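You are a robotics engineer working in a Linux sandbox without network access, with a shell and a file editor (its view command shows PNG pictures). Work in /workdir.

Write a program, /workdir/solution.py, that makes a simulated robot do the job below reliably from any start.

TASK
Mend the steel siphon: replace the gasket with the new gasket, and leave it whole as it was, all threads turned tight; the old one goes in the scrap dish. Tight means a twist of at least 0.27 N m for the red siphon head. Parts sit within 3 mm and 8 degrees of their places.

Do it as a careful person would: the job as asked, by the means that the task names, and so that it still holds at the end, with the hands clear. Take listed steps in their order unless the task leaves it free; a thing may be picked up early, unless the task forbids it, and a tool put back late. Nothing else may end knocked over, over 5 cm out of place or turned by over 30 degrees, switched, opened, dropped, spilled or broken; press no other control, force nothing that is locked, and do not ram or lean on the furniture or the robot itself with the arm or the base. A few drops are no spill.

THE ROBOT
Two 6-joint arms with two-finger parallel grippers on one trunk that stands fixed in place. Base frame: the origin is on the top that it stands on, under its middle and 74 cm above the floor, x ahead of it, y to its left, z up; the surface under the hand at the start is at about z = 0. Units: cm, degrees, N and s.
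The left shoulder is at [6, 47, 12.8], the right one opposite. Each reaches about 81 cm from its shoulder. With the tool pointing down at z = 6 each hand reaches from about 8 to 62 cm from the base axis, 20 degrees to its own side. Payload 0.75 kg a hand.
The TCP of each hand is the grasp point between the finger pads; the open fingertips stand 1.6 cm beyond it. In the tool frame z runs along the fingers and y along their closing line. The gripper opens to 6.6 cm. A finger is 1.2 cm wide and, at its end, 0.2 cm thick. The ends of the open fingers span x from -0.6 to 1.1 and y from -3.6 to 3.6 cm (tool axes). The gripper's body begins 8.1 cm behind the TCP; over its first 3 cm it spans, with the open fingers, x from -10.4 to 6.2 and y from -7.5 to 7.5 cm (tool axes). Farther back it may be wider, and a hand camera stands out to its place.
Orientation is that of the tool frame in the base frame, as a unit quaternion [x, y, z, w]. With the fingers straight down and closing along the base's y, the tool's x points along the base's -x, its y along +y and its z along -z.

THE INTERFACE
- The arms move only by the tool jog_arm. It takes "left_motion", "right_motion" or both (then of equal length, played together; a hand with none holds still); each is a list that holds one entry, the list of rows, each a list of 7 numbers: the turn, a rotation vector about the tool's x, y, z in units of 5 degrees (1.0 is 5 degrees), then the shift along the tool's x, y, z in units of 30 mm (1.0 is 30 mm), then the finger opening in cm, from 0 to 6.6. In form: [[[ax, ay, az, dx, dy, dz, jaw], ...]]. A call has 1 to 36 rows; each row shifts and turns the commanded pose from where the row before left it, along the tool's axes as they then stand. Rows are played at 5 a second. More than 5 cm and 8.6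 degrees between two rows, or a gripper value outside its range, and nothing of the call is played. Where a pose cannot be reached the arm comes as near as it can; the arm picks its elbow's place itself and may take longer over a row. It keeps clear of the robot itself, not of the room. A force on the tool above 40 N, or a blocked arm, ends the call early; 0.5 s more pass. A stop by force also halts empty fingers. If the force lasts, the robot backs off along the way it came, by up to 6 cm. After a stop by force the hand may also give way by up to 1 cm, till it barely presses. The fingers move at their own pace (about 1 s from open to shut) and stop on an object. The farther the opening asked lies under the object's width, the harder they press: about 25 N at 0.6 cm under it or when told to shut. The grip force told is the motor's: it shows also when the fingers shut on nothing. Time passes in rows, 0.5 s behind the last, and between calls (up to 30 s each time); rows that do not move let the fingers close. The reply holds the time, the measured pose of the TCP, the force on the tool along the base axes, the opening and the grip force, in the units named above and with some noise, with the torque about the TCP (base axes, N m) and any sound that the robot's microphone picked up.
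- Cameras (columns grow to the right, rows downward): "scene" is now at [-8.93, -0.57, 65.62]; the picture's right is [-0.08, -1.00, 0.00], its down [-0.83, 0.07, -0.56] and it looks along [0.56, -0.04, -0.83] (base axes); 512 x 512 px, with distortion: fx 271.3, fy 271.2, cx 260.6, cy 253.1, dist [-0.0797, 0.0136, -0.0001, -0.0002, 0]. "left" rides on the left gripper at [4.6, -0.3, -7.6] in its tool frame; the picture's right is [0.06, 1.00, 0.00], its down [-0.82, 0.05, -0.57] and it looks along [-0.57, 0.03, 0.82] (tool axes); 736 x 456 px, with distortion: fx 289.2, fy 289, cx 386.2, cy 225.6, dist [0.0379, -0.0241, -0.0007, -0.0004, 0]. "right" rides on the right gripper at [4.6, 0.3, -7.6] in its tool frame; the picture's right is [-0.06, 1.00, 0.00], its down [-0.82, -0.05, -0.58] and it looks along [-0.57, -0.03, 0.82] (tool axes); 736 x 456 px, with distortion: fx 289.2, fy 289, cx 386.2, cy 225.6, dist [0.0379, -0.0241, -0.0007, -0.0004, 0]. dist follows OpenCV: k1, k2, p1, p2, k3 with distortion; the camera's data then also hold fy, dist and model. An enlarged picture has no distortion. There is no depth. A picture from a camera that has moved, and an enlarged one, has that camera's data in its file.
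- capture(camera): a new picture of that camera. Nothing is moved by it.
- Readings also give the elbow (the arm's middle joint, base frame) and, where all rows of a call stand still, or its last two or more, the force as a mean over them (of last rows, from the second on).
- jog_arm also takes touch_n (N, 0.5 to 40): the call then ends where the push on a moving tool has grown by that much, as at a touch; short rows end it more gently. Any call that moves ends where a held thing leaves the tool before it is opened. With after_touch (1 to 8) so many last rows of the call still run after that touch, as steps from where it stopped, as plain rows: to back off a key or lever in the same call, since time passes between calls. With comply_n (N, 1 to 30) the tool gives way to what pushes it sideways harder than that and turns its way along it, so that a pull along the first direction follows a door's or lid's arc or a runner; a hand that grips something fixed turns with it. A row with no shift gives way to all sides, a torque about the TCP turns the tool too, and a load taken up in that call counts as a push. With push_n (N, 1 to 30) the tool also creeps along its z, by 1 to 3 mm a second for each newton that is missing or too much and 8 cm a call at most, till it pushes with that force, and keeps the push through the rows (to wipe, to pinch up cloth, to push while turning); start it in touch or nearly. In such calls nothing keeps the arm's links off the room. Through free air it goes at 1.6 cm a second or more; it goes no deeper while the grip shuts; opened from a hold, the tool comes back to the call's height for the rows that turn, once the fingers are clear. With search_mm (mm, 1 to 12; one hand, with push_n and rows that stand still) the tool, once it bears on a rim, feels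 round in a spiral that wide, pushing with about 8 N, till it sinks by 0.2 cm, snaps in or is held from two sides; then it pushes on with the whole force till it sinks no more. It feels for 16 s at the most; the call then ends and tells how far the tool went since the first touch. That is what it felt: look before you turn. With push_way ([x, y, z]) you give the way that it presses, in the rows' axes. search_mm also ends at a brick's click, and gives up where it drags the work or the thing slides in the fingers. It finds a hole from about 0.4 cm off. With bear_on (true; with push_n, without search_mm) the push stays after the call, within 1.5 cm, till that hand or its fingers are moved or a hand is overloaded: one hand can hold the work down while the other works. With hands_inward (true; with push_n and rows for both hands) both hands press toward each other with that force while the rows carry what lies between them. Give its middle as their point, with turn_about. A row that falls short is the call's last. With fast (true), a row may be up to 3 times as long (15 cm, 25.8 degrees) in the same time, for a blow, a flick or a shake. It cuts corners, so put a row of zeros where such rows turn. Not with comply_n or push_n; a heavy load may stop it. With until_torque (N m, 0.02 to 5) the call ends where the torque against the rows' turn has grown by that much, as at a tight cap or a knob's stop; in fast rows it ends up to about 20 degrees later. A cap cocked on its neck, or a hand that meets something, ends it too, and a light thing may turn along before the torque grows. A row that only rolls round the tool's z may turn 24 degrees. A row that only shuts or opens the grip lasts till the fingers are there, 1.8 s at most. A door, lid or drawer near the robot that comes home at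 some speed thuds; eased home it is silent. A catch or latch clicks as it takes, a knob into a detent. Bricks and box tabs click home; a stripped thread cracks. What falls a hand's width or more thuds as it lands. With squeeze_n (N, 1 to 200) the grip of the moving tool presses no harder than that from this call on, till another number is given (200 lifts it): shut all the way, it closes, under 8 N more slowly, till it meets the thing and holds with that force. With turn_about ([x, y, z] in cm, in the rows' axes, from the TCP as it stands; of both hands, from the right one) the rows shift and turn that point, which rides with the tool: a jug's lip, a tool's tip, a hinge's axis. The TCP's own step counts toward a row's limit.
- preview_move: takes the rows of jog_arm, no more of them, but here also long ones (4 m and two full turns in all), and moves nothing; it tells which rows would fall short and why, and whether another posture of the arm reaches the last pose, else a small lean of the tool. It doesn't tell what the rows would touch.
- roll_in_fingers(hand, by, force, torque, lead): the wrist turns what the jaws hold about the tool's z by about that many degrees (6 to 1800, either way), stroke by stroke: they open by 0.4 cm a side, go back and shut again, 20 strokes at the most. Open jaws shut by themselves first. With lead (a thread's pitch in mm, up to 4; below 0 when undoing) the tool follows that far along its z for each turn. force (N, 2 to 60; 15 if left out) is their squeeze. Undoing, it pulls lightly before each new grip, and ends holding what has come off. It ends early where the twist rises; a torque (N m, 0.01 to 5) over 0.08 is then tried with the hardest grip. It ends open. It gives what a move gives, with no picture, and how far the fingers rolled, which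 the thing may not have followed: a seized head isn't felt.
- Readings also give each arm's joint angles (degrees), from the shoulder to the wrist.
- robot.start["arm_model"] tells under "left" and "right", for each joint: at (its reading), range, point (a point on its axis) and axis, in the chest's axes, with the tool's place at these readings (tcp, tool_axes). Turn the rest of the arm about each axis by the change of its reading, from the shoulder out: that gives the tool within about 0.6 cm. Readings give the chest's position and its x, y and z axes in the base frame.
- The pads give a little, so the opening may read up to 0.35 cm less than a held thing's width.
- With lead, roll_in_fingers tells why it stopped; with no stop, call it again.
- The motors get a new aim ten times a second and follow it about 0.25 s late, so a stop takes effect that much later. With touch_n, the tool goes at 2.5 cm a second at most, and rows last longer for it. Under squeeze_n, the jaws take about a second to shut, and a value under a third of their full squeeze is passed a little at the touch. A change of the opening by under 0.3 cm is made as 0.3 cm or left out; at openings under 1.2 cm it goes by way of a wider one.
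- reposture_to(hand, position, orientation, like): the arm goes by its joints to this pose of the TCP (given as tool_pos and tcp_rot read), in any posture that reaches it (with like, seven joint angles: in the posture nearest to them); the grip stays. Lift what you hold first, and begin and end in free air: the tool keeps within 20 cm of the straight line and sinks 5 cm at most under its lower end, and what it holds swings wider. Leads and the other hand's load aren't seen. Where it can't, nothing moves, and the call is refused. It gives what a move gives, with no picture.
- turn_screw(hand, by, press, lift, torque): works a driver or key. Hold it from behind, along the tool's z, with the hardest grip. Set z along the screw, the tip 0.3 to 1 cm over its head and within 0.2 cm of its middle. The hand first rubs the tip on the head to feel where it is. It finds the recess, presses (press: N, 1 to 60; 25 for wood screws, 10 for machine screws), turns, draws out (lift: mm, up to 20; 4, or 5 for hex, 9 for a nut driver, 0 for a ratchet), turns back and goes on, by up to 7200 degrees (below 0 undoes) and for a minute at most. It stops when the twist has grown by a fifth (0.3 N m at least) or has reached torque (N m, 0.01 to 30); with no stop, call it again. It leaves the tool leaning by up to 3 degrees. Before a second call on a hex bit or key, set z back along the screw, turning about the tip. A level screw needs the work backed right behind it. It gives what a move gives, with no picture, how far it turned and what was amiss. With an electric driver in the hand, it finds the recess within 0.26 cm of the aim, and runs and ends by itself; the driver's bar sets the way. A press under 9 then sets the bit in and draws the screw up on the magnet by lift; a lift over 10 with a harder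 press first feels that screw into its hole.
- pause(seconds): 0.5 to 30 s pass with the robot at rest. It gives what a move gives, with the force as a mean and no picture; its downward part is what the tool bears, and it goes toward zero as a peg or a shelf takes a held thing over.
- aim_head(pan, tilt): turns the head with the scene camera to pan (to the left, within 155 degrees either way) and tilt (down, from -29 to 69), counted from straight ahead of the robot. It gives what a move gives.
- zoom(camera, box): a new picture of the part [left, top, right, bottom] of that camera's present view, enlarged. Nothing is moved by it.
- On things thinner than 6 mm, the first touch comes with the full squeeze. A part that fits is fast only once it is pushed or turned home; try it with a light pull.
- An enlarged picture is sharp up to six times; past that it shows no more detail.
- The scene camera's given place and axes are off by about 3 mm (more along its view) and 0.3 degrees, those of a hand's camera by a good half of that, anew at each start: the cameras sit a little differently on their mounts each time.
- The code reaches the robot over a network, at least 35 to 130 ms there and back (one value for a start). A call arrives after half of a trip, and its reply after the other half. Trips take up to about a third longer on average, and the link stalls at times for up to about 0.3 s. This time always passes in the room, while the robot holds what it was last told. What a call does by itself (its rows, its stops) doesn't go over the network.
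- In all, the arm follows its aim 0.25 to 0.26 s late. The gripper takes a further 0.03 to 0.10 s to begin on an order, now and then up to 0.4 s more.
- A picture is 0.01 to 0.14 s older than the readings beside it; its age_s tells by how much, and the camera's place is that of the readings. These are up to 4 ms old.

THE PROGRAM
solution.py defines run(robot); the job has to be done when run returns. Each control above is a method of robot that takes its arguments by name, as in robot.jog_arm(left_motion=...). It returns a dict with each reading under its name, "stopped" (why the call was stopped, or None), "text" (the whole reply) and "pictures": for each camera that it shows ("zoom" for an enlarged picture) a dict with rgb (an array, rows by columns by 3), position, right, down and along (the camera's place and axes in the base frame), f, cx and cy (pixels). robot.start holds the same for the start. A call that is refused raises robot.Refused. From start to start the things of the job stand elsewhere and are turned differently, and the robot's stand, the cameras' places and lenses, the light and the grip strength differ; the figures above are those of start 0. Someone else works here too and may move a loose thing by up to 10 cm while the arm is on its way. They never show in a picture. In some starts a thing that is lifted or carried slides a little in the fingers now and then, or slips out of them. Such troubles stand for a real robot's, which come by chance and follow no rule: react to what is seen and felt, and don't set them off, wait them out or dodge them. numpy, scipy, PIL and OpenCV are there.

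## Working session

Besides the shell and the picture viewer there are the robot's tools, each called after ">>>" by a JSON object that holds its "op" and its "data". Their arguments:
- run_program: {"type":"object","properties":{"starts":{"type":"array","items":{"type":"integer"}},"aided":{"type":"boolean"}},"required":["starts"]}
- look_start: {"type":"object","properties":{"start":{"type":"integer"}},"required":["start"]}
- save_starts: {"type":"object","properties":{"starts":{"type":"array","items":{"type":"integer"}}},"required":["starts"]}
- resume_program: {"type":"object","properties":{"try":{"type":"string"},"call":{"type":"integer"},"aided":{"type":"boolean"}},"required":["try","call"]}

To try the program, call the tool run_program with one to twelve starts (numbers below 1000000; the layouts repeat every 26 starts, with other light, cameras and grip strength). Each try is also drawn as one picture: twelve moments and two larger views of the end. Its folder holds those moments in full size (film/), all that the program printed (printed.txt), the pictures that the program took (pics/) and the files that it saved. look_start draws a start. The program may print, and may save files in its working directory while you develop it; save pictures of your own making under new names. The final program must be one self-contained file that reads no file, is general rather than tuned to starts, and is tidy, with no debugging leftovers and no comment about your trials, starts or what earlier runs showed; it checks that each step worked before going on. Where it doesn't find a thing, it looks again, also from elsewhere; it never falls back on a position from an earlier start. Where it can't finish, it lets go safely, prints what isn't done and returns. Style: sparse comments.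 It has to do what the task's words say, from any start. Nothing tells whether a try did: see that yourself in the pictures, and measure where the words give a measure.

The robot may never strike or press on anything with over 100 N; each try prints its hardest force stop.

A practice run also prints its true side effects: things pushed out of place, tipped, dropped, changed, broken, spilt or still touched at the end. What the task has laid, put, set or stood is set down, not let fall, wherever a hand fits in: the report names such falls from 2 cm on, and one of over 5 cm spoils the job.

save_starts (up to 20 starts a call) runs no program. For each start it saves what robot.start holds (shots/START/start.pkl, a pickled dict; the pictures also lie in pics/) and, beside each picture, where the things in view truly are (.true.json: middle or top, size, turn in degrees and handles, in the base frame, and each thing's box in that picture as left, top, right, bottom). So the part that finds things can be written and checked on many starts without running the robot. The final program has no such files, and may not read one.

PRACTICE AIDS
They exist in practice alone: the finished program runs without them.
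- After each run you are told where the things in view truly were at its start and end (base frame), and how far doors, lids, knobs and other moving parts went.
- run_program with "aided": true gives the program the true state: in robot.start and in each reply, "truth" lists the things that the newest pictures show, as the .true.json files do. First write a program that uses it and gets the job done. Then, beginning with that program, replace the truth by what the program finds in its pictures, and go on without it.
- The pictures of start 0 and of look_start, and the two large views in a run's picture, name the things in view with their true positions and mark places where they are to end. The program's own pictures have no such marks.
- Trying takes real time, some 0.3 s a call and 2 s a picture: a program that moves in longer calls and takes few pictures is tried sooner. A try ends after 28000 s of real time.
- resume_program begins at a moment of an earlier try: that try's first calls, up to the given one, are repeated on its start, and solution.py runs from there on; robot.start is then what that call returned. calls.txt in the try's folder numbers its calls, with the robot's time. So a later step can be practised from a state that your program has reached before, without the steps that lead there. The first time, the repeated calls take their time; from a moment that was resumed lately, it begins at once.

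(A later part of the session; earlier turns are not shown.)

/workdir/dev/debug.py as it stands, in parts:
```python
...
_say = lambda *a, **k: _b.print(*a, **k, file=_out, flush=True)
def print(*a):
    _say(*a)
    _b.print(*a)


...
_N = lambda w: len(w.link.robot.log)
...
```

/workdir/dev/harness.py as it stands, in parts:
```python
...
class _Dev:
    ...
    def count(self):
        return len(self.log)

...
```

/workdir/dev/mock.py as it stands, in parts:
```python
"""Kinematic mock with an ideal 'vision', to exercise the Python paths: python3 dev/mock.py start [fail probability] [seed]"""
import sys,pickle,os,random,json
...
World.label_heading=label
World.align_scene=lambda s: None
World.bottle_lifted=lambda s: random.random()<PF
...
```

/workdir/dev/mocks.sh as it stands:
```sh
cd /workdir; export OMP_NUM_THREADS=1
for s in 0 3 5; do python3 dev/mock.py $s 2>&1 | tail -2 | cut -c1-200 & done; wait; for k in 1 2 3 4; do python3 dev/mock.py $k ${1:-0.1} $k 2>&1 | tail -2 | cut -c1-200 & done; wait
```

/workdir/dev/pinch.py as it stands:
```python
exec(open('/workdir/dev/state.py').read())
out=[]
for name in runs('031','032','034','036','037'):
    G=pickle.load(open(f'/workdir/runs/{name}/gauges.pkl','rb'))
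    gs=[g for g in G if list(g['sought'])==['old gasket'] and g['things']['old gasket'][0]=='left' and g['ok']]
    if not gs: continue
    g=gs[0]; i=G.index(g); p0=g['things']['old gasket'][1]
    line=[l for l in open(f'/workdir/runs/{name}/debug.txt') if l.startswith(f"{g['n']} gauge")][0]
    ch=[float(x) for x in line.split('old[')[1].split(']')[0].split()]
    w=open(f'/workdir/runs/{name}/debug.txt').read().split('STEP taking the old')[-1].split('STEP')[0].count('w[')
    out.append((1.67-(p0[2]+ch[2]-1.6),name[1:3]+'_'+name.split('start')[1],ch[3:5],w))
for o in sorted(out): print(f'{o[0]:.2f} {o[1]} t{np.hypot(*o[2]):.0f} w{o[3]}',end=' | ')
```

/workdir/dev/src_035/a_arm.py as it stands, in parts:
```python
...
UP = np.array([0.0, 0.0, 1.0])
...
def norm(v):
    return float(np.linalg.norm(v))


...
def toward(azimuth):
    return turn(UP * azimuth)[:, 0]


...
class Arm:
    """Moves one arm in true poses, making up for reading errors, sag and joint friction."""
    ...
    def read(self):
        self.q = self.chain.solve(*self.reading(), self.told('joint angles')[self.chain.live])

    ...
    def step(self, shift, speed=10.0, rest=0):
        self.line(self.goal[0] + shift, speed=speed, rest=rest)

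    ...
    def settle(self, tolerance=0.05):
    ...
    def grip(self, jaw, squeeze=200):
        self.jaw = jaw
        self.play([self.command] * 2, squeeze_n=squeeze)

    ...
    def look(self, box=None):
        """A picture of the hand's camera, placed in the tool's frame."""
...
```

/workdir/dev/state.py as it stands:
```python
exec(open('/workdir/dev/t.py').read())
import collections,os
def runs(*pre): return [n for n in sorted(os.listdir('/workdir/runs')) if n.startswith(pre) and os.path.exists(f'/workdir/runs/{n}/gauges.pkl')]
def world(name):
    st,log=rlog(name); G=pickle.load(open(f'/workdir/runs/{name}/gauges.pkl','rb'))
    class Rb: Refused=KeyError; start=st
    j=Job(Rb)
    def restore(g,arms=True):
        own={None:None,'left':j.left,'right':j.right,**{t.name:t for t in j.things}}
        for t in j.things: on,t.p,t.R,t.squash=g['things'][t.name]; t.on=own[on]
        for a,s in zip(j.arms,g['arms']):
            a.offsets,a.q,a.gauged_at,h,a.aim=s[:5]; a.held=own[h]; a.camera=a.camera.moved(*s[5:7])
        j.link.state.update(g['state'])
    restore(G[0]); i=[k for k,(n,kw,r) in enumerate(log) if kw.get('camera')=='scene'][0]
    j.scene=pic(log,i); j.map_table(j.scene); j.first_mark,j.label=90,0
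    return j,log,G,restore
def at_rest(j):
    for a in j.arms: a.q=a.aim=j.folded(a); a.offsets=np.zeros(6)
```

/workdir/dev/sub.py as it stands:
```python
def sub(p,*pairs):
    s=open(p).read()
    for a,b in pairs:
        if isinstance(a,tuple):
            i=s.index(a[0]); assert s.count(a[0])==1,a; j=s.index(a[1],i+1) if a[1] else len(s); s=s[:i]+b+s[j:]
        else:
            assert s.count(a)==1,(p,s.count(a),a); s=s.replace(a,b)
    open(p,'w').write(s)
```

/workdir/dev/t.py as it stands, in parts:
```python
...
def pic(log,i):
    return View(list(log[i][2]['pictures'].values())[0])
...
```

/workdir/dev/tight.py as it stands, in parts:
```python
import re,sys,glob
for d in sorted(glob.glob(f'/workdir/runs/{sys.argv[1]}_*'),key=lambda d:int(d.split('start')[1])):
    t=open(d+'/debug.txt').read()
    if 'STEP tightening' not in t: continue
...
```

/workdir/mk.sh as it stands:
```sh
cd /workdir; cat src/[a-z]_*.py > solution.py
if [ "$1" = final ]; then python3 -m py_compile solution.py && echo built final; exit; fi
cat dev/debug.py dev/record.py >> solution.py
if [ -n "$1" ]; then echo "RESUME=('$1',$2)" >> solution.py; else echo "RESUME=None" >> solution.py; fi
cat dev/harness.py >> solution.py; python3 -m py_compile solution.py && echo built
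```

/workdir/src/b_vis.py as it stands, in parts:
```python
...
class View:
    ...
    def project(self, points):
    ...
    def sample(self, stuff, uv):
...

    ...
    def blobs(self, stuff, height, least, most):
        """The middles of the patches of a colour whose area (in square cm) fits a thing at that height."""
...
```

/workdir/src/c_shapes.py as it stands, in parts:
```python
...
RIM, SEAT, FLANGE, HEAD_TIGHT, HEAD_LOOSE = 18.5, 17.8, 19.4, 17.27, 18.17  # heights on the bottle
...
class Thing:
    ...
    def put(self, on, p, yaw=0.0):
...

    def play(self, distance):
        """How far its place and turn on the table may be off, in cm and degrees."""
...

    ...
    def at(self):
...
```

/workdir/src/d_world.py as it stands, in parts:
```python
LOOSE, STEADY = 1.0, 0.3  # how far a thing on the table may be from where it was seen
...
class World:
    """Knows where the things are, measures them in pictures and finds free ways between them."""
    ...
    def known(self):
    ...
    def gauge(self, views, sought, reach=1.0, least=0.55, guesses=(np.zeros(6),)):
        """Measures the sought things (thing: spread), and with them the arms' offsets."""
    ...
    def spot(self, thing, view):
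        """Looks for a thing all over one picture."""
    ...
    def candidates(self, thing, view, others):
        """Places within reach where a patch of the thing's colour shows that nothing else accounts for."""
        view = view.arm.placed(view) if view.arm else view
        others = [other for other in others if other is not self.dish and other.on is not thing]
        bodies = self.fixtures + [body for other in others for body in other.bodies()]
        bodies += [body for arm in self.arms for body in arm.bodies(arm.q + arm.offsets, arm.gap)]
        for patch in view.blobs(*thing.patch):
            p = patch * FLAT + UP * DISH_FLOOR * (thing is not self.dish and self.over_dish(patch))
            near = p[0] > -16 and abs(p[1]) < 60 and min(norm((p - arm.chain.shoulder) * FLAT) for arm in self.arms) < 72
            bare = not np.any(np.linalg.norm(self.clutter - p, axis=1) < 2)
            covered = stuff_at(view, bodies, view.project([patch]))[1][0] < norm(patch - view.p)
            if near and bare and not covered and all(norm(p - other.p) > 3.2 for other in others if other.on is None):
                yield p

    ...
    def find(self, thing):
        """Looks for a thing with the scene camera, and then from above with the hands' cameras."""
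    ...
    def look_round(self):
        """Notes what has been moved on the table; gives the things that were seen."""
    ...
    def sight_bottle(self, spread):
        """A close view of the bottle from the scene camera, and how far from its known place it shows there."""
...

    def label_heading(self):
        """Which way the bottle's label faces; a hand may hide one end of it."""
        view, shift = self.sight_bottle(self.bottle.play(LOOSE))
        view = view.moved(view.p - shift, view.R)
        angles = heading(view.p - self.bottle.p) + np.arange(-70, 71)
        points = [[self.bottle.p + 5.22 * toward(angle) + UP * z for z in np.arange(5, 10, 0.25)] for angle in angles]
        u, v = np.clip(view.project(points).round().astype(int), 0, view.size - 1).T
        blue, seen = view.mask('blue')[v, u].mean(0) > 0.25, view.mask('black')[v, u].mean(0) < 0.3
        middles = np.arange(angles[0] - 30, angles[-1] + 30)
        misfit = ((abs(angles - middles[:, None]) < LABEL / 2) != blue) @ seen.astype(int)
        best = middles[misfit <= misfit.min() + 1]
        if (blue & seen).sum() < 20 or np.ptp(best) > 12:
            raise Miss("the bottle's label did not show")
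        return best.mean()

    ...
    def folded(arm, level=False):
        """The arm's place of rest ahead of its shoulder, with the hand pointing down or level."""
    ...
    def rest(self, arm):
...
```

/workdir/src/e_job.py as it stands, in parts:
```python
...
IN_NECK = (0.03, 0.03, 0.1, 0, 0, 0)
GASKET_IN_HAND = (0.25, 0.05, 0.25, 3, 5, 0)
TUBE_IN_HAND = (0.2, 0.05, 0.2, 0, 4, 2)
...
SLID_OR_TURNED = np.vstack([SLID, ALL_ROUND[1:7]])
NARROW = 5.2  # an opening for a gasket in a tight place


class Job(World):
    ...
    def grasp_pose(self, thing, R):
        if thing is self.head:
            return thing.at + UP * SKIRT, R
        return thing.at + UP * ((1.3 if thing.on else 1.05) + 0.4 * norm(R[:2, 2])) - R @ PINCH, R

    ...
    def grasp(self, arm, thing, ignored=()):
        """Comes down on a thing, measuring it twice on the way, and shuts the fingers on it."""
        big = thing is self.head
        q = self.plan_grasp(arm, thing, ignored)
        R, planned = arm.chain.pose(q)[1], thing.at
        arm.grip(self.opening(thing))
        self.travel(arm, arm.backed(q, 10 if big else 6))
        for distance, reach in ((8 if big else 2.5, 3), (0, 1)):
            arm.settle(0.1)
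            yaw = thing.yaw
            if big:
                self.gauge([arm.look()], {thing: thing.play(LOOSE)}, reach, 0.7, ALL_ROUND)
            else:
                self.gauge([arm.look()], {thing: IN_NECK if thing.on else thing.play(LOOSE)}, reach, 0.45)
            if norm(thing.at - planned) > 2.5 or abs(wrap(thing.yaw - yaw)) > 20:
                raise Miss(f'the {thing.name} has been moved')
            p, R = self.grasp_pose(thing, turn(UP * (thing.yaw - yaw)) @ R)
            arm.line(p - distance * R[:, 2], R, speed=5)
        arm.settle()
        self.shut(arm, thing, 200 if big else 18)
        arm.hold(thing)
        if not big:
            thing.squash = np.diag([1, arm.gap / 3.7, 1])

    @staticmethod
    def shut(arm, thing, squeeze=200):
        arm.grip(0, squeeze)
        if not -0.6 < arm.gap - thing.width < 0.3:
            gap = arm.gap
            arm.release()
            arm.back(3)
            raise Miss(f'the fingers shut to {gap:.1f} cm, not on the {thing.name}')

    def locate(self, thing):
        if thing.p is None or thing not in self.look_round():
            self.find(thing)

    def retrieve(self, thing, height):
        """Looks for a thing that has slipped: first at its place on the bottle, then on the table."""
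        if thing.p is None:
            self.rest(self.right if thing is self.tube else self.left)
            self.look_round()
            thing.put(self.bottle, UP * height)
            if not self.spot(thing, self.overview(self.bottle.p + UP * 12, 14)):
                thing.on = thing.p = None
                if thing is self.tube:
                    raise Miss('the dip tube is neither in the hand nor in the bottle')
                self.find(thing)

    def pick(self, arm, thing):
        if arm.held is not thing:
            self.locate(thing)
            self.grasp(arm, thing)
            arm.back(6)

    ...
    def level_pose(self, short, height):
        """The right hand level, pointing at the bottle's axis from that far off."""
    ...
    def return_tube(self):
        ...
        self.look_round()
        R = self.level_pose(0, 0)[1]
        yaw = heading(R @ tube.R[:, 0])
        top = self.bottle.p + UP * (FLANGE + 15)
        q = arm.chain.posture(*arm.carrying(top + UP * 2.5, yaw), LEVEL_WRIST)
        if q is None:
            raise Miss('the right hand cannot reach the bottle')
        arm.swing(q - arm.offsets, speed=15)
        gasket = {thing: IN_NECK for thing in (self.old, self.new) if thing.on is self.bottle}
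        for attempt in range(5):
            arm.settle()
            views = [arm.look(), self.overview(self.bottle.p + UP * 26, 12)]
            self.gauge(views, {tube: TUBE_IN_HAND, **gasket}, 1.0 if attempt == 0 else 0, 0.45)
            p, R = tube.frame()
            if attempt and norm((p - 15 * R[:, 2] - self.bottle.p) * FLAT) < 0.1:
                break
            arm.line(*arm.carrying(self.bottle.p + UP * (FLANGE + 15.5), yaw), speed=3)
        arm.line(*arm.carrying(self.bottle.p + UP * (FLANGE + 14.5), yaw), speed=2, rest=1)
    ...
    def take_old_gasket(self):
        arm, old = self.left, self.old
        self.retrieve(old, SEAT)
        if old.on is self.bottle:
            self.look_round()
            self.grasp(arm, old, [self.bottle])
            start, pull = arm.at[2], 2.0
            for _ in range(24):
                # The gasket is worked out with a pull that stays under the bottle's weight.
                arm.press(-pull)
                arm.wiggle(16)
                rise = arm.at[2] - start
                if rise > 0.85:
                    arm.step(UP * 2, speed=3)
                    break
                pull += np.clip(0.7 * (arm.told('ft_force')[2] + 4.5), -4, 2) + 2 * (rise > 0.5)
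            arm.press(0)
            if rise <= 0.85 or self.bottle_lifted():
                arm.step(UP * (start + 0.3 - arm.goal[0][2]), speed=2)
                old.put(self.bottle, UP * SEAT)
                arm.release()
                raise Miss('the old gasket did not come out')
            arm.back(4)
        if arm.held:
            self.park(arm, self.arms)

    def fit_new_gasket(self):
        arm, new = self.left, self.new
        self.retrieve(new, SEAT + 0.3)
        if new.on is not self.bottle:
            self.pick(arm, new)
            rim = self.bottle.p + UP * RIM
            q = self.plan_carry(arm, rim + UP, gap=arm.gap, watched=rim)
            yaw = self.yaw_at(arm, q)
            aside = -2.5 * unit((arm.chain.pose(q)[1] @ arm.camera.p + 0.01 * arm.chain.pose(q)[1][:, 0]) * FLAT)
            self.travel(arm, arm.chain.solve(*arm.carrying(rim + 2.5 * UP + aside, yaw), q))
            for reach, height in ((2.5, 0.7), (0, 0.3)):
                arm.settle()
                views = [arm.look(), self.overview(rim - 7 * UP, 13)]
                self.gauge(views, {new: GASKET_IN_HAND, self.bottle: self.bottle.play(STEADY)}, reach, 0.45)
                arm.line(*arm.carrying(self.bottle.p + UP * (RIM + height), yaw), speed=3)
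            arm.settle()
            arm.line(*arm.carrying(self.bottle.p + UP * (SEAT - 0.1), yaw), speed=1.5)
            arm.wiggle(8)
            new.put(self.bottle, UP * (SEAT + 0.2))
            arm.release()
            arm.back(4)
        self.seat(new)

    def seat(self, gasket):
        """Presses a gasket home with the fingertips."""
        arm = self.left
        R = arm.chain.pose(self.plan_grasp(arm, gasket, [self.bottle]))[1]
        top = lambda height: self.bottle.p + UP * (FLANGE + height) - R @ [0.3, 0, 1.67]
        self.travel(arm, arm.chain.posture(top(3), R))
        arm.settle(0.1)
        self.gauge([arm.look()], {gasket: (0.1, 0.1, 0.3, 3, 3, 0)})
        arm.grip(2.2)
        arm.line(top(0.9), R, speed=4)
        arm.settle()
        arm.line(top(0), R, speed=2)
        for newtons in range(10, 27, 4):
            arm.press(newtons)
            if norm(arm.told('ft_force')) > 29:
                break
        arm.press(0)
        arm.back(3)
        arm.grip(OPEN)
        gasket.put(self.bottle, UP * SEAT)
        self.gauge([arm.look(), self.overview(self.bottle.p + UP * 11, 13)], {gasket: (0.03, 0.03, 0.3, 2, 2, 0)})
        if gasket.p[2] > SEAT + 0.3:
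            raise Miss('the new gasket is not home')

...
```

```bash
cd /workdir; export OMP_NUM_THREADS=1; cp -r src dev/src_037; python3 - <<'EOF'
import sys; sys.path.insert(0,'dev')
from sub import sub
sub('src/d_world.py',
('''    def label_heading(self):''','''    def neck_empty(self):
        """Whether the bottle's mouth shows dark inside its rim, as it does without a gasket."""
        view, shift = self.sight_bottle(self.bottle.play(LOOSE))
        circle = np.array([toward(angle) for angle in range(0, 360, 15)])
        uv = view.project(self.bottle.p + shift + UP * RIM + np.multiply.outer([0.9, 1.6], circle))
        mouth, rim = np.median(view.sample('light', uv), axis=1)
        return mouth < 0.55 * rim

    def label_heading(self):'''),
('''            if near and bare and not covered and all(norm(p - other.p) > 3.2 for other in others if other.on is None):
''','''            apart = all(norm(p - other.p) > (6.8 if other is self.bottle else 3.2) for other in others if other.on is None)
            if near and bare and apart and not covered:
'''))
sub('src/e_job.py',
('''GASKET_IN_HAND =''','''ASKEW = (0.1, 0.1, 0.3, 6, 6, 0)
GASKET_IN_HAND ='''),
('''                self.gauge([arm.look()], {thing: IN_NECK if thing.on else thing.play(LOOSE)}, reach, 0.45)
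''','''                spread = thing.play(LOOSE) if thing.on is None else ASKEW if thing.p[2] > SEAT + 0.3 else IN_NECK
                self.gauge([arm.look()], {thing: spread}, reach, 0.45)
'''),
('''    def pick(self, arm, thing):''','''    def trace(self, gasket):
        """Looks whether a gasket that has slipped or been put in is in the neck; if not, it is sought on the table."""
        if gasket.p is None or gasket.on is self.bottle:
            self.rest(self.left)
            self.look_round()
            if self.neck_empty():
                gasket.on = gasket.p = None
                self.find(gasket)
            elif gasket.p is None:
                gasket.put(self.bottle, UP * (SEAT + 0.4))

    def pick(self, arm, thing):'''),
('''        self.retrieve(old, SEAT)
        if old.on is self.bottle:
            self.look_round()
''','''        self.trace(old)
        if old.on is self.bottle:
'''),
('''        self.retrieve(new, SEAT + 0.3)
''','''        self.trace(new)
'''),
('''{gasket: (0.1, 0.1, 0.3, 3, 3, 0)})''','''{gasket: ASKEW})'''),
('''        self.look_round()
        R = self.level_pose(0, 0)[1]
''','''        self.look_round()
        gasket = {thing: IN_NECK for thing in (self.old, self.new) if thing.on is self.bottle and not self.neck_empty()}
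        R = self.level_pose(0, 0)[1]
'''),
('''        gasket = {thing: IN_NECK for thing in (self.old, self.new) if thing.on is self.bottle}
''',''))
EOF
cat > /tmp/t82.py <<'EOF'
exec(open('/workdir/dev/state.py').read())
j,log,G,restore=world('037_start82')
g=[g for g in G if g['n']==245][0]; restore(g); j.old.on=j.old.p=None
j.left.q=j.left.aim=j.folded(j.left)
for k in range(276,282):
    n,kw,r=log[k]; print(k,n,kw if n!='jog_arm' else '')
    if kw.get('camera')=='scene':
        v=pic(log,k); print([ (p.round(1),round(norm(p-j.bottle.p),1)) for p in v.blobs(*j.old.patch) if norm(p-j.bottle.p)<12], list(j.candidates(j.old,v,[t for t in j.known()])), j.spot(j.old,v), j.old.p); j.old.p=None
EOF
python3 /tmp/t82.py
```

```text
276 jog_arm 
277 jog_arm 
278 capture {'camera': 'scene'}
[(array([31.7, 14.5,  1.4]), 12.0), (array([14.5,  9.8,  1.4]), 6.1)] [array([ 21.43, -28.73,   0.4 ]), array([ 19.06, -28.08,   0.4 ]), array([ 17.25, -27.48,   0.4 ])] False None
279 zoom {'camera': 'scene', 'box': [187, 199, 292, 304]}
[(array([31.7, 14.6,  1.4]), 12.0), (array([30.1, 12. ,  1.4]), 9.9), (array([27.9, 15.3,  1.4]), 8.9)] [array([25.12, 25.66,  0.  ])] False None
280 capture {'camera': 'scene'}
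[(array([31.7, 14.5,  1.4]), 12.0), (array([14.5,  9.8,  1.4]), 6.1)] [array([ 21.43, -28.73,   0.4 ]), array([ 19.06, -28.08,   0.4 ])] False None
281 capture {'camera': 'scene'}
[(array([31.7, 14.5,  1.4]), 12.0), (array([14.5,  9.8,  1.4]), 6.1)] [array([ 21.41, -28.76,   0.4 ]), array([ 19.22, -28.09,   0.4 ]), array([ 17.74, -27.67,   0.4 ])] False None
```

```bash
cd /workdir; export OMP_NUM_THREADS=1; cat >> dev/debug.py <<'EOF'
_ne = World.neck_empty


def _n(self):
    if self.link.robot.count() < len(self.link.robot.old):
        return False
    r = _ne(self)
    _say(_N(self), 'neck empty', r)
    return r


World.neck_empty = _n
EOF
python3 - <<'EOF'
import sys; sys.path.insert(0,'dev')
from sub import sub
sub('dev/mock.py',('''World.align_scene=''','''def empty(s):
    if s.old.on is s.bottle or s.new.on is s.bottle: return random.random()<PF
    return random.random()<0.5
World.neck_empty=empty
World.align_scene='''))
EOF
./mk.sh; bash dev/mocks.sh 0.1; ./mk.sh 037_start82 278; tail -3 runs/037_start82/calls.txt; sed -n 277,281p runs/037_start82/calls.txt
```

```text
built
The gasket is replaced, the head is tight and the old gasket is in the dish.
clock 661 jogs 358 [None, None]
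The gasket is replaced, the head is tight and the old gasket is in the dish.
clock 646 jogs 358 [None, None]
The gasket is replaced, the head is tight and the old gasket is in the dish.
clock 657 jogs 360 [None, None]
The gasket is replaced, the head is tight and the old gasket is in the dish.
clock 749 jogs 406 [None, None]
The gasket is replaced, the head is tight and the old gasket is in the dish.
clock 773 jogs 429 [None, None]
The gasket is replaced, the head is tight and the old gasket is in the dish.
clock 1009 jogs 561 [None, None]
Not done: finding the parts, taking the head off, lifting the dip tube out, taking the old gasket out, fitting the new gasket, putting the dip tube back, putting the head on, tightening the head, putt
clock 266 jogs 180 [None, None]
built
437 591.2 s reposture_to
438 592.0 s jog_arm
439 592.8 s reposture_to
277 399.8 s jog_arm
278 400.6 s jog_arm
279 400.7 s capture
280 402.1 s zoom
281 402.4 s capture
```

>>> {"op": "resume_program", "data": {"try": "037_start82", "call": 278}}

```text
start 82: the program ran to its end; ended at 1025 s after 457 calls; force stops 0; side effects: none; picture: runs/038_start82/film.png
truly, at the start (base frame, cm): new gasket middle [29.9, 18.2, 0.8], turned -175.0 degrees; red siphon head middle [20.6, 9.5, 21.1], turned -90.0 degrees; scrap dish top [20.6, -22.8, 0.4], turned -107.0 degrees; steel siphon bottle middle [20.6, 10.0, 9.3], turned -90.0 degrees; tube stand middle [25.6, 30.0, 3.8], turned -90.0 degrees; leaflet middle [46.7, 43.7, 13.3], turned -92.0 degrees; scrap dish middle [20.6, -22.8, 1.3], turned -107.0 degrees
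truly, at the end (base frame, cm): red siphon head middle [20.4, 10.1, 21.1], turned -84.0 degrees; gasket middle [20.1, -23.1, 1.2], turned 177.0 degrees; scrap dish top [20.6, -22.8, 0.4], turned -107.0 degrees; leaflet middle [46.7, 43.7, 13.3], turned -92.0 degrees; tube stand middle [25.6, 30.0, 3.8], turned -90.0 degrees; scrap dish middle [20.6, -22.8, 1.3], turned -107.0 degrees
While taking the old gasket out: the old gasket slipped out of the left hand.
---- live from here
While tightening the head: the head is short of its tight place.
The gasket is replaced, the head is tight and the old gasket is in the dish.
```

```bash
cd /workdir; sed -n '/live from/,/STEP putting the dip/p' runs/038_start82/debug.txt | cut -c1-200; ls runs/038_start82/g02[89]*.jpg runs/038_start82/g03[0-3]*.jpg
```

```text
---- live from here
278 STEP taking the old gasket out 401 09:37:10
280 neck empty False
280 plan left [20.45 10.43 20.8 ] [68.  7. 86. -0. 88. -7.] tilt 0 0.1s
287 gauge 0.89 bottle[-.06 -.08 0 0 0 0] left[-.09 -.23 .05 .04 .20 .01] old[-.01 -.01 .16 -1.46 -6.38 0]
290 gauge 0.91 bottle[.05 -.06 0 0 0 0] left[0 -.03 -.01 -.01 .01 -.01] old[.01 -.01 .03 -5.10 -4.57 0]
296 shut old gasket 3.07 16.4 err [-.11 -.04 .12] [-.08 .14 .01]
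w[0 0.12] w[-1 0.29] w[-2 0.47] w[-1 0.74] w[-2 1.20] 311 plan left [14.96 -3.16  2.61] [ 80.  37.  73.  -0.  70. -25.] tilt 0 0.1s
311 noplan right [15.33 -3.    2.35]
311 plan left [19.5  -4.67  2.61] [ 75.  42.  64.  -0.  74. -15.] tilt 0 0.1s
311 noplan right [19.83 -4.5   2.35]
311 plan left [12.12 -7.62  2.61] [84. 46. 57.  0. 77. 38.] tilt 0 0.1s
311 plan right [12.33 -7.5   2.35] [ 81.  19. 106.   0.  56.  81.] tilt 0 0.1s
320 gauge* 0.71 bottle[-.08 .07 0 0 0 0] left[.01 .06 .14 .41 .01 -.04] old[.02 .02 .03 .21 -13.09 0]
327 STEP fitting the new gasket 493 09:40:34
334 plan left [29.6  18.55  2.32] [ 45.  20. 105.  12.  66.  39.] tilt 15 0.5s
341 gauge 0.65 bottle[.04 .05 0 0 0 0] new[.32 .28 0 0 0 0] left[.12 .18 -.14 -.89 .39 1.30]
343 gauge 0.7 bottle[-.02 -.04 0 0 0 0] new[-.03 -.02 0 0 0 0] left[0 -.02 -.02 -.01 .02 -.02]
349 shut new gasket 3.1 18.0 err [.08 -.05 -.07] [.08 -.10 .04]
350 plan left [20.98 10.5  21.86] [ 62.  13.  76.  11. 101.  48.] tilt 15 0.1s
358 gauge 0.75 bottle[-.09 .09 0 0 0 0] left[.29 -.02 -.16 .08 .10 -.83] new[-.02 .01 -.08 -.43 -1.13 0]
363 gauge 0.74 bottle[-.08 -.01 0 0 0 0] left[.02 .13 .08 0 -.09 0] new[.02 .02 -.01 -.91 .65 0]
w[7 0.23] 372 plan left [20.18 10.45 20.6 ] [69.  6. 86. -0. 87. -6.] tilt 0 0.1s
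376 gauge 0.85 bottle[-.07 -.19 0 0 0 0] left[-.03 -.14 -.12 .14 -.45 -.16] new[-.02 -.02 .06 1.49 -.67 0]
393 gauge 0.89 bottle[.04 .02 0 0 0 0] left[-.01 .05 .08 0 -.09 -.03] new[-.02 -.01 -.02 1.69 -1.15 0]
393 STEP putting the dip tube back 574 09:43:50
runs/038_start82/g0287.jpg
runs/038_start82/g0290.jpg
runs/038_start82/g0320.jpg
```

View /workdir/runs/038_start82/film.png

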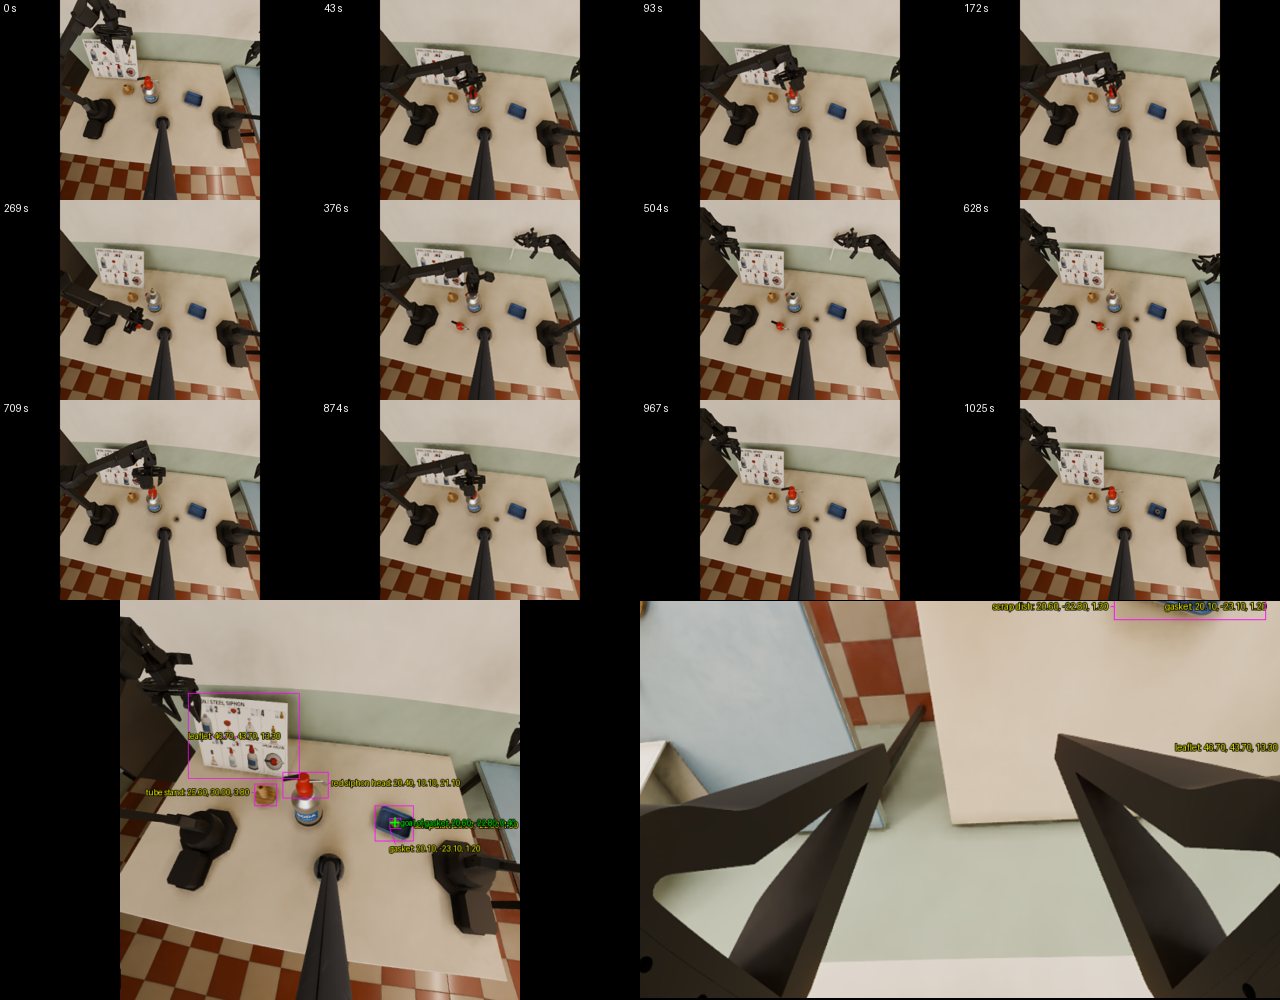

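```bash
cd /workdir; export OMP_NUM_THREADS=1; python3 - <<'EOF'
import sys; sys.path.insert(0,'dev')
from sub import sub
sub('src/e_job.py',
('''((1.3 if thing.on else 1.05) + 0.4''','''((0.9 if thing.on else 1.05) + 0.4'''),
('''        arm.settle()
        self.shut(arm, thing, 200 if big else 18)
''','''        arm.settle()
        if thing.on:
            self.feel_for_flange(arm)
        self.shut(arm, thing, 200 if big else SOFT)
'''),
('''    @staticmethod
    def shut(arm''','''    @staticmethod
    def feel_for_flange(arm):
        """For a deep pinch the fingers begin on the steel neck, and creep up until rubber gives between them."""
        for _ in range(5):
            arm.grip(0, SOFT)
            if arm.gap < 3.4:
                break
            arm.grip(NARROW)
            arm.step(UP * 0.2, speed=2)
            arm.settle()

    @staticmethod
    def shut(arm'''),
('''NARROW = 5.2  # an opening for a gasket in a tight place
''','''NARROW, SOFT = 5.2, 18  # the opening (cm) and the squeeze (N) for a gasket
'''),
('''"""Looks for a thing that has slipped: first at its place on the bottle, then on the table."""''','''"""Looks for the head or the tube when it has slipped: first on the bottle, then on the table."""'''))
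sub('dev/debug.py',('''_ne = World.neck_empty
''','''_grip = Arm.grip


def _gr(self, jaw, squeeze=200):
    _grip(self, jaw, squeeze)
    if squeeze < 100:
        _say(f'g[{self.gap:.2f} z{self.at[2]:.2f}]', end=' ')


Arm.grip = _gr
_ne = World.neck_empty
'''))
EOF
./mk.sh; bash dev/mocks.sh 0.1
```

```text
built
The gasket is replaced, the head is tight and the old gasket is in the dish.
clock 662 jogs 359 [None, None]
The gasket is replaced, the head is tight and the old gasket is in the dish.
clock 647 jogs 359 [None, None]
The gasket is replaced, the head is tight and the old gasket is in the dish.
clock 658 jogs 361 [None, None]
The gasket is replaced, the head is tight and the old gasket is in the dish.
clock 751 jogs 407 [None, None]
The gasket is replaced, the head is tight and the old gasket is in the dish.
clock 767 jogs 426 [None, None]
The gasket is replaced, the head is tight and the old gasket is in the dish.
clock 890 jogs 487 [None, None]
Not done: finding the parts, taking the head off, lifting the dip tube out, taking the old gasket out, fitting the new gasket, putting the dip tube back, putting the head on, tightening the head, putt
clock 266 jogs 180 [None, None]
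```

>>> {"op": "run_program", "data": {"starts": [82,84,85,86,87,88,89,90,91,92,93,94]}}

```text
start 82: the program ran to its end; ended at 941 s after 696 calls; force stops 0; side effects: none; picture: runs/039_start82/film.png
truly, at the start (base frame, cm): new gasket middle [29.9, 18.2, 0.8], turned -175.0 degrees; red siphon head middle [20.6, 9.5, 21.1], turned -90.0 degrees; scrap dish top [20.6, -22.8, 0.4], turned -107.0 degrees; steel siphon bottle middle [20.6, 10.0, 9.3], turned -90.0 degrees; tube stand middle [25.6, 30.0, 3.8], turned -90.0 degrees; leaflet middle [46.7, 43.7, 13.3], turned -92.0 degrees; scrap dish middle [20.6, -22.8, 1.3], turned -107.0 degrees
truly, at the end (base frame, cm): red siphon head middle [20.5, 9.7, 21.1], turned -90.0 degrees; gasket middle [20.4, -23.0, 1.2], turned -104.0 degrees; scrap dish top [20.6, -22.8, 0.4], turned -107.0 degrees; leaflet middle [46.7, 43.7, 13.3], turned -92.0 degrees; tube stand middle [25.6, 30.0, 3.8], turned -90.0 degrees; scrap dish middle [20.6, -22.8, 1.3], turned -107.0 degrees
While tightening the head: the head is short of its tight place.
The gasket is replaced, the head is tight and the old gasket is in the dish.

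start 84: the program ran to its end; ended at 951 s after 701 calls; force stops 0; side effects: none; picture: runs/039_start84/film.png
truly, at the start (base frame, cm): new gasket middle [10.8, 1.3, 0.8], turned 77.0 degrees; red siphon head middle [20.6, -0.5, 21.1], turned -90.0 degrees; scrap dish top [0.1, -16.2, 0.4], turned -92.0 degrees; leaflet middle [45.3, 31.0, 13.3], turned -100.0 degrees; steel siphon bottle middle [20.6, 0.0, 9.3], turned -90.0 degrees; tube stand middle [25.6, 20.0, 3.8], turned -90.0 degrees
truly, at the end (base frame, cm): red siphon head middle [20.7, 0.0, 21.1], turned -84.0 degrees; gasket middle [0.3, -16.7, 1.2], turned -178.0 degrees; scrap dish top [0.1, -16.2, 0.4], turned -92.0 degrees; leaflet middle [45.3, 31.0, 13.3], turned -100.0 degrees; tube stand middle [25.6, 20.0, 3.8], turned -90.0 degrees
While putting the old gasket in the dish: the old gasket did not show as expected.
The gasket is replaced, the head is tight and the old gasket is in the dish.

start 85: the program ran to its end; ended at 907 s after 666 calls; force stops 0; side effects: none; picture: runs/039_start85/film.png
truly, at the start (base frame, cm): new gasket middle [21.5, 21.3, 0.8], turned 50.0 degrees; red siphon head middle [25.6, 9.5, 21.1], turned -90.0 degrees; scrap dish top [22.3, -11.4, 0.4], turned -124.0 degrees; tube stand middle [30.6, 30.0, 3.8], turned -90.0 degrees; steel siphon bottle middle [25.6, 10.0, 9.3], turned -90.0 degrees; leaflet middle [49.4, 49.3, 13.3], turned -86.0 degrees
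truly, at the end (base frame, cm): red siphon head middle [25.6, 9.4, 21.1], turned -92.0 degrees; gasket middle [22.5, -11.5, 1.2], turned -144.0 degrees; scrap dish top [22.3, -11.4, 0.4], turned -124.0 degrees; leaflet middle [49.4, 49.3, 13.3], turned -86.0 degrees; tube stand middle [30.6, 30.0, 3.8], turned -90.0 degrees
The gasket is replaced, the head is tight and the old gasket is in the dish.

start 86: the program ran to its end; ended at 987 s after 704 calls; force stops 0; side effects: none; picture: runs/039_start86/film.png
truly, at the start (base frame, cm): new gasket middle [24.8, 36.4, 0.8], turned -150.0 degrees; red siphon head middle [25.6, 4.5, 21.1], turned -90.0 degrees; scrap dish top [21.3, -14.0, 0.4], turned -71.0 degrees; tube stand middle [30.6, 25.0, 3.8], turned -90.0 degrees; steel siphon bottle middle [25.6, 5.0, 9.3], turned -90.0 degrees; leaflet middle [50.9, 40.4, 13.3], turned -81.0 degrees
truly, at the end (base frame, cm): red siphon head middle [25.4, 4.7, 21.1], turned -88.0 degrees; gasket middle [21.2, -14.1, 1.2], turned -21.0 degrees; scrap dish top [21.3, -14.0, 0.4], turned -71.0 degrees; leaflet middle [50.9, 40.4, 13.3], turned -81.0 degrees; tube stand middle [30.6, 25.0, 3.8], turned -90.0 degrees
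While tightening the head: the head is short of its tight place.
The gasket is replaced, the head is tight and the old gasket is in the dish.

start 87: the program ran to its end; ended at 932 s after 634 calls; force stops 0; side effects: none; picture: runs/039_start87/film.png
truly, at the start (base frame, cm): new gasket middle [14.3, 20.9, 0.8], turned 16.0 degrees; red siphon head middle [30.6, 9.5, 21.1], turned -90.0 degrees; scrap dish top [11.9, -12.7, 0.4], turned -76.0 degrees; steel siphon bottle middle [30.6, 10.0, 9.3], turned -90.0 degrees; tube stand middle [35.6, 30.0, 3.8], turned -90.0 degrees
truly, at the end (base frame, cm): red siphon head middle [30.8, 9.4, 21.1], turned -86.0 degrees; gasket middle [11.8, -12.4, 1.2], turned 149.0 degrees; scrap dish top [11.9, -12.6, 0.4], turned -76.0 degrees; leaflet middle [54.7, 48.6, 13.3], turned -83.0 degrees; tube stand middle [35.6, 30.0, 3.8], turned -90.0 degrees
The gasket is replaced, the head is tight and the old gasket is in the dish.

start 88: the program ran to its end; ended at 897 s after 650 calls; force stops 0; side effects: none; picture: runs/039_start88/film.png
truly, at the start (base frame, cm): new gasket middle [10.0, 25.7, 0.8], turned 48.0 degrees; red siphon head middle [30.6, 9.5, 21.1], turned -90.0 degrees; scrap dish top [23.2, -5.6, 0.4], turned -74.0 degrees; steel siphon bottle middle [30.6, 10.0, 9.3], turned -90.0 degrees; tube stand middle [35.6, 30.0, 3.8], turned -90.0 degrees
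truly, at the end (base frame, cm): red siphon head middle [30.3, 9.7, 21.1], turned -89.0 degrees; gasket middle [23.1, -5.7, 1.2], turned -176.0 degrees; scrap dish top [23.2, -5.6, 0.4], turned -74.0 degrees; leaflet middle [55.4, 46.6, 13.3], turned -96.0 degrees; tube stand middle [35.6, 30.0, 3.8], turned -90.0 degrees
The gasket is replaced, the head is tight and the old gasket is in the dish.

start 89: the program ran to its end; ended at 948 s after 639 calls; force stops 0; side effects: none; picture: runs/039_start89/film.png
truly, at the start (base frame, cm): new gasket middle [14.1, 22.3, 0.8], turned 47.0 degrees; red siphon head middle [30.6, 9.5, 21.1], turned -90.0 degrees; scrap dish top [26.3, -6.2, 0.4], turned -109.0 degrees; tube stand middle [35.6, 30.0, 3.8], turned -90.0 degrees; steel siphon bottle middle [30.6, 10.0, 9.3], turned -90.0 degrees; leaflet middle [54.6, 51.5, 13.3], turned -91.0 degrees
truly, at the end (base frame, cm): red siphon head middle [30.6, 9.9, 21.1], turned -72.0 degrees; gasket middle [26.3, -6.2, 1.2], turned 139.0 degrees; scrap dish top [26.3, -6.2, 0.4], turned -109.0 degrees; leaflet middle [54.6, 51.5, 13.3], turned -91.0 degrees; tube stand middle [35.6, 30.0, 3.8], turned -90.0 degrees
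While fitting the new gasket: the new gasket did not show as expected.
The gasket is replaced, the head is tight and the old gasket is in the dish.

start 90: the program ran to its end; ended at 947 s after 644 calls; force stops 0; side effects: none; picture: runs/039_start90/film.png
truly, at the start (base frame, cm): new gasket middle [18.8, 15.5, 0.8], turned -143.0 degrees; red siphon head middle [20.6, 4.5, 21.1], turned -90.0 degrees; scrap dish top [7.0, -21.4, 0.4], turned -102.0 degrees; tube stand middle [25.6, 25.0, 3.8], turned -90.0 degrees; steel siphon bottle middle [20.6, 5.0, 9.3], turned -90.0 degrees; leaflet middle [43.2, 38.6, 13.3], turned -85.0 degrees
truly, at the end (base frame, cm): red siphon head middle [20.6, 4.4, 21.1], turned -95.0 degrees; gasket middle [7.2, -21.6, 1.2], turned 149.0 degrees; scrap dish top [7.0, -21.4, 0.4], turned -102.0 degrees; leaflet middle [43.2, 38.6, 13.3], turned -85.0 degrees; tube stand middle [25.6, 25.0, 3.8], turned -90.0 degrees
While putting the head on: the head did not show as expected.
The gasket is replaced, the head is tight and the old gasket is in the dish.

start 91: the program ran to its end; ended at 928 s after 658 calls; force stops 0; side effects: none; picture: runs/039_start91/film.png
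truly, at the start (base frame, cm): new gasket middle [20.0, 22.1, 0.8], turned 65.0 degrees; red siphon head middle [30.6, 9.5, 21.1], turned -90.0 degrees; scrap dish top [18.8, -10.5, 0.4], turned -99.0 degrees; steel siphon bottle middle [30.6, 10.0, 9.3], turned -90.0 degrees; tube stand middle [35.6, 30.0, 3.8], turned -90.0 degrees; leaflet middle [57.7, 38.5, 13.3], turned -83.0 degrees
truly, at the end (base frame, cm): red siphon head middle [30.5, 9.6, 21.1], turned -92.0 degrees; gasket middle [18.6, -10.5, 1.2], turned -165.0 degrees; scrap dish top [18.8, -10.5, 0.4], turned -99.0 degrees; tube stand middle [35.6, 30.0, 3.8], turned -90.0 degrees; leaflet middle [57.7, 38.5, 13.3], turned -83.0 degrees
The gasket is replaced, the head is tight and the old gasket is in the dish.

start 92: the program ran to its end; ended at 899 s after 671 calls; force stops 0; side effects: none; picture: runs/039_start92/film.png
truly, at the start (base frame, cm): new gasket middle [14.8, 25.0, 0.8], turned 5.0 degrees; red siphon head middle [20.6, 4.5, 21.1], turned -90.0 degrees; scrap dish top [17.2, -14.3, 0.4], turned -78.0 degrees; leaflet middle [44.4, 33.8, 13.3], turned -96.0 degrees; steel siphon bottle middle [20.6, 5.0, 9.3], turned -90.0 degrees; tube stand middle [25.6, 25.0, 3.8], turned -90.0 degrees
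truly, at the end (base frame, cm): red siphon head middle [20.4, 4.5, 21.1], turned -92.0 degrees; gasket middle [17.2, -13.9, 1.2], turned -150.0 degrees; scrap dish top [17.2, -14.3, 0.4], turned -78.0 degrees; leaflet middle [44.4, 33.8, 13.3], turned -96.0 degrees; tube stand middle [25.6, 25.0, 3.8], turned -90.0 degrees
The gasket is replaced, the head is tight and the old gasket is in the dish.

start 93: the program ran to its end; ended at 949 s after 687 calls; force stops 0; side effects: none; picture: runs/039_start93/film.png
truly, at the start (base frame, cm): new gasket middle [5.9, 31.3, 0.8], turned -154.0 degrees; red siphon head middle [25.6, 9.5, 21.1], turned -90.0 degrees; scrap dish top [14.3, -15.7, 0.4], turned -75.0 degrees; tube stand middle [30.6, 30.0, 3.8], turned -90.0 degrees; leaflet middle [50.7, 40.0, 13.3], turned -96.0 degrees; steel siphon bottle middle [25.6, 10.0, 9.3], turned -90.0 degrees
truly, at the end (base frame, cm): red siphon head middle [25.7, 10.1, 21.1], turned -85.0 degrees; gasket middle [14.5, -15.9, 1.2], turned 132.0 degrees; scrap dish top [14.3, -15.7, 0.4], turned -75.0 degrees; leaflet middle [50.7, 40.0, 13.3], turned -96.0 degrees; tube stand middle [30.6, 30.0, 3.8], turned -90.0 degrees
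While tightening the head: the head is short of its tight place.
The gasket is replaced, the head is tight and the old gasket is in the dish.

start 94: the program ran to its end; ended at 899 s after 629 calls; force stops 0; side effects: none; picture: runs/039_start94/film.png
truly, at the start (base frame, cm): new gasket middle [10.7, 16.9, 0.8], turned 90.0 degrees; red siphon head middle [25.6, 9.5, 21.1], turned -90.0 degrees; scrap dish top [14.5, -14.6, 0.4], turned -123.0 degrees; steel siphon bottle middle [25.6, 10.0, 9.3], turned -90.0 degrees; tube stand middle [30.6, 30.0, 3.8], turned -90.0 degrees; leaflet middle [51.7, 40.2, 13.3], turned -90.0 degrees
truly, at the end (base frame, cm): red siphon head middle [25.5, 9.6, 21.1], turned -106.0 degrees; gasket middle [14.3, -14.7, 1.2], turned -135.0 degrees; scrap dish top [14.5, -14.6, 0.4], turned -123.0 degrees; leaflet middle [51.7, 40.2, 13.3], turned -90.0 degrees; tube stand middle [30.6, 30.0, 3.8], turned -90.0 degrees
The gasket is replaced, the head is tight and the old gasket is in the dish.
```

```bash
cd /workdir; export OMP_NUM_THREADS=1; for d in runs/039_*; do echo -n "${d##*start}: "; sed -n '/STEP taking the old/,/STEP fitting/p' $d/debug.txt | grep -o 'g\[[^]]*\]' | tr '\n' ' '; echo " w$(sed -n '/STEP taking the old/,/STEP fitting/p' $d/debug.txt | grep -o 'w\[' | wc -l)"; done; sed -i "s/runs('031','032','034','036','037')/runs(*sys.argv[1:])/" dev/pinch.py; python3 dev/pinch.py 039; echo; python3 dev/tight.py 039; grep -h "neck empty" runs/039*/debug.txt | awk '{print $NF}' | sort | uniq -c
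```

```text
82: g[3.04 z20.07] g[3.04 z20.07]  w6
84: g[3.08 z20.25] g[3.02 z20.25]  w6
85: g[3.78 z20.11] g[3.13 z20.32] g[3.07 z20.32]  w7
86: g[3.78 z20.13] g[3.28 z20.17] g[3.28 z20.17]  w10
87: g[3.72 z20.04] g[3.11 z20.13] g[3.05 z20.13]  w9
88: g[3.78 z20.05] g[3.78 z20.29] g[3.10 z20.56] g[3.07 z20.56]  w7
89: g[3.14 z20.12] g[3.07 z20.12]  w4
90: g[3.66 z19.96] g[3.04 z20.09] g[3.01 z20.09]  w7
91: g[3.16 z20.19] g[3.07 z20.20]  w4
92: g[3.04 z20.12] g[3.00 z20.12]  w10
93: g[3.22 z20.08] g[3.04 z20.08]  w9
94: g[3.28 z20.04] g[3.28 z20.04]  w9
0.52 39_88 t7 w7 | 0.65 39_86 t4 w10 | 0.65 39_91 t6 w4 | 0.74 39_94 t3 w9 | 0.82 39_85 t6 w7 | 0.85 39_92 t9 w10 | 0.89 39_84 t7 w6 | 0.97 39_87 t6 w9 | 0.98 39_82 t5 w6 | 1.01 39_89 t6 w4 | 1.09 39_93 t6 w9 | 1.19 39_90 t8 w7 | 
== 82 labels -181 -182 -180 -180 -180 -179 -179 -180 -178 | j6 ('-6.', '0')
   L182 U1009 L181 U820 L181 U639 L182 U458 L181 U279 100:.13 L180 U100 35:.10 29:.17 23:.25 19:.32 15:.41 11:.39 7:.48 3:.45 -1:.52 -5:.55 L179 U9 ! is short of it L179 U9 3:.37 -1:.51 -5:.58 -9:.60 -13:.62 L179 U-0
== 84 labels 180 180 181 181 181 182 183 184 -174 | j6 ('-2.', '0')
   L186 U993 L186 U812 L185 U633 L186 U453 L185 U274 93:.14 L186 U93 35:.15 29:.13 23:.23 17:.37 13:.45 9:.56 5:.61 1:.62 L185 U3
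== 85 labels -181 -180 -182 -181 -181 -180 -180 -181 -177 | j6 ('2.', '0')
   L182 U1004 L182 U825 L182 U645 L182 U465 L182 U286 105:.15 L181 U106 41:.13 35:.17 29:.14 23:.19 17:.34 13:.35 9:.48 5:.54 1:.64 -3:.60 L180 U-2
== 86 labels -181 -180 -180 -180 -180 -179 -180 -180 -177 | j6 ('5.', '0')
   L183 U1004 L183 U820 L183 U641 L183 U461 L183 U281 101:.14 L180 U104 39:.16 33:.20 27:.19 21:.33 17:.42 13:.47 9:.48 5:.37 1:.52 -3:.61 L181 U8 ! is short of it L180 U8 2:.41 -2:.42 -6:.58 -10:.65 L180 U2
== 87 labels -181 -180 -180 -180 -180 -179 -180 -181 -181 | j6 ('-4.', '0')
   L180 U1014 L179 U834 L179 U655 L180 U475 L180 U295 114:.20 L178 U116 51:.21 35:.12 29:.16 23:.30 19:.36 15:.42 11:.53 7:.59 3:.57 -1:.36 -5:.61 L180 U3
== 88 labels -181 -181 -178 -176 -176 -175 -176 -176 -174 | j6 ('-4.', '0')
   L185 U1008 L184 U830 L184 U650 L182 U473 L180 U294 114:.15 L180 U113 48:.17 35:.16 29:.16 23:.22 17:.35 13:.42 9:.50 5:.60 1:.65 L179 U3
== 89 labels -181 -181 -181 -181 -179 -179 -179 -179 -165 | j6 ('-4.', '0')
   L195 U997 L195 U818 L194 U639 L195 U458 L195 U279 99:.15 L196 U98 35:.15 29:.14 23:.16 17:.28 13:.39 9:.45 5:.48 1:.50 -3:.36 -7:.50 L194 U4
== 90 labels -180 -180 -180 -180 -181 -181 -180 -180 -181 -181 | j6 ('-4.', '0')
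   L179 U1000 L177 U822 L178 U642 L177 U462 L177 U282 102:.15 L177 U102 37:.17 31:.17 25:.18 19:.37 15:.43 11:.52 7:.54 3:.61 -1:.64 L176 U-0
== 91 labels -180 -180 -180 -181 -180 -180 -180 -180 -180 | j6 ('-3.', '0')
   L180 U1015 L180 U834 L180 U654 L179 U475 L180 U295 114:.15 L179 U114 49:.14 35:.16 29:.12 23:.27 19:.30 15:.38 11:.48 7:.55 3:.60 -1:.58 L179 U-0
== 92 labels -180 -181 -180 -179 -180 -180 -179 -179 -181 | j6 ('-4.', '0')
   L180 U999 L180 U820 L179 U641 L179 U461 L180 U281 100:.18 L179 U101 36:.14 30:.20 24:.16 18:.32 14:.37 10:.47 6:.50 2:.57 -2:.60 -6:.45 -10:.63 L176 U3
== 93 labels -180 -180 -178 -177 -175 -172 -172 -172 -170 | j6 ('1.', '0')
   L191 U999 L191 U817 L190 U638 L190 U458 L190 U278 98:.17 L188 U100 35:.17 29:.20 23:.25 17:.36 13:.42 9:.49 5:.56 1:.51 -3:.41 -7:.60 L187 U5 ! is short of it L187 U6 -0:.32 -4:.56 -8:.64 -12:.66 -16:.70 L186 U-1
== 94 labels -180 -180 -181 -180 -181 -180 -181 -180 -199 | j6 ('2.', '0')
   L160 U1030 L161 U847 L161 U667 L161 U487 L161 U307 127:.18 L160 U129 64:.16 35:.17 29:.15 23:.25 17:.45 13:.45 9:.57 5:.47 1:.41 -3:.60 -7:.62 L160 U4
     24 False
```

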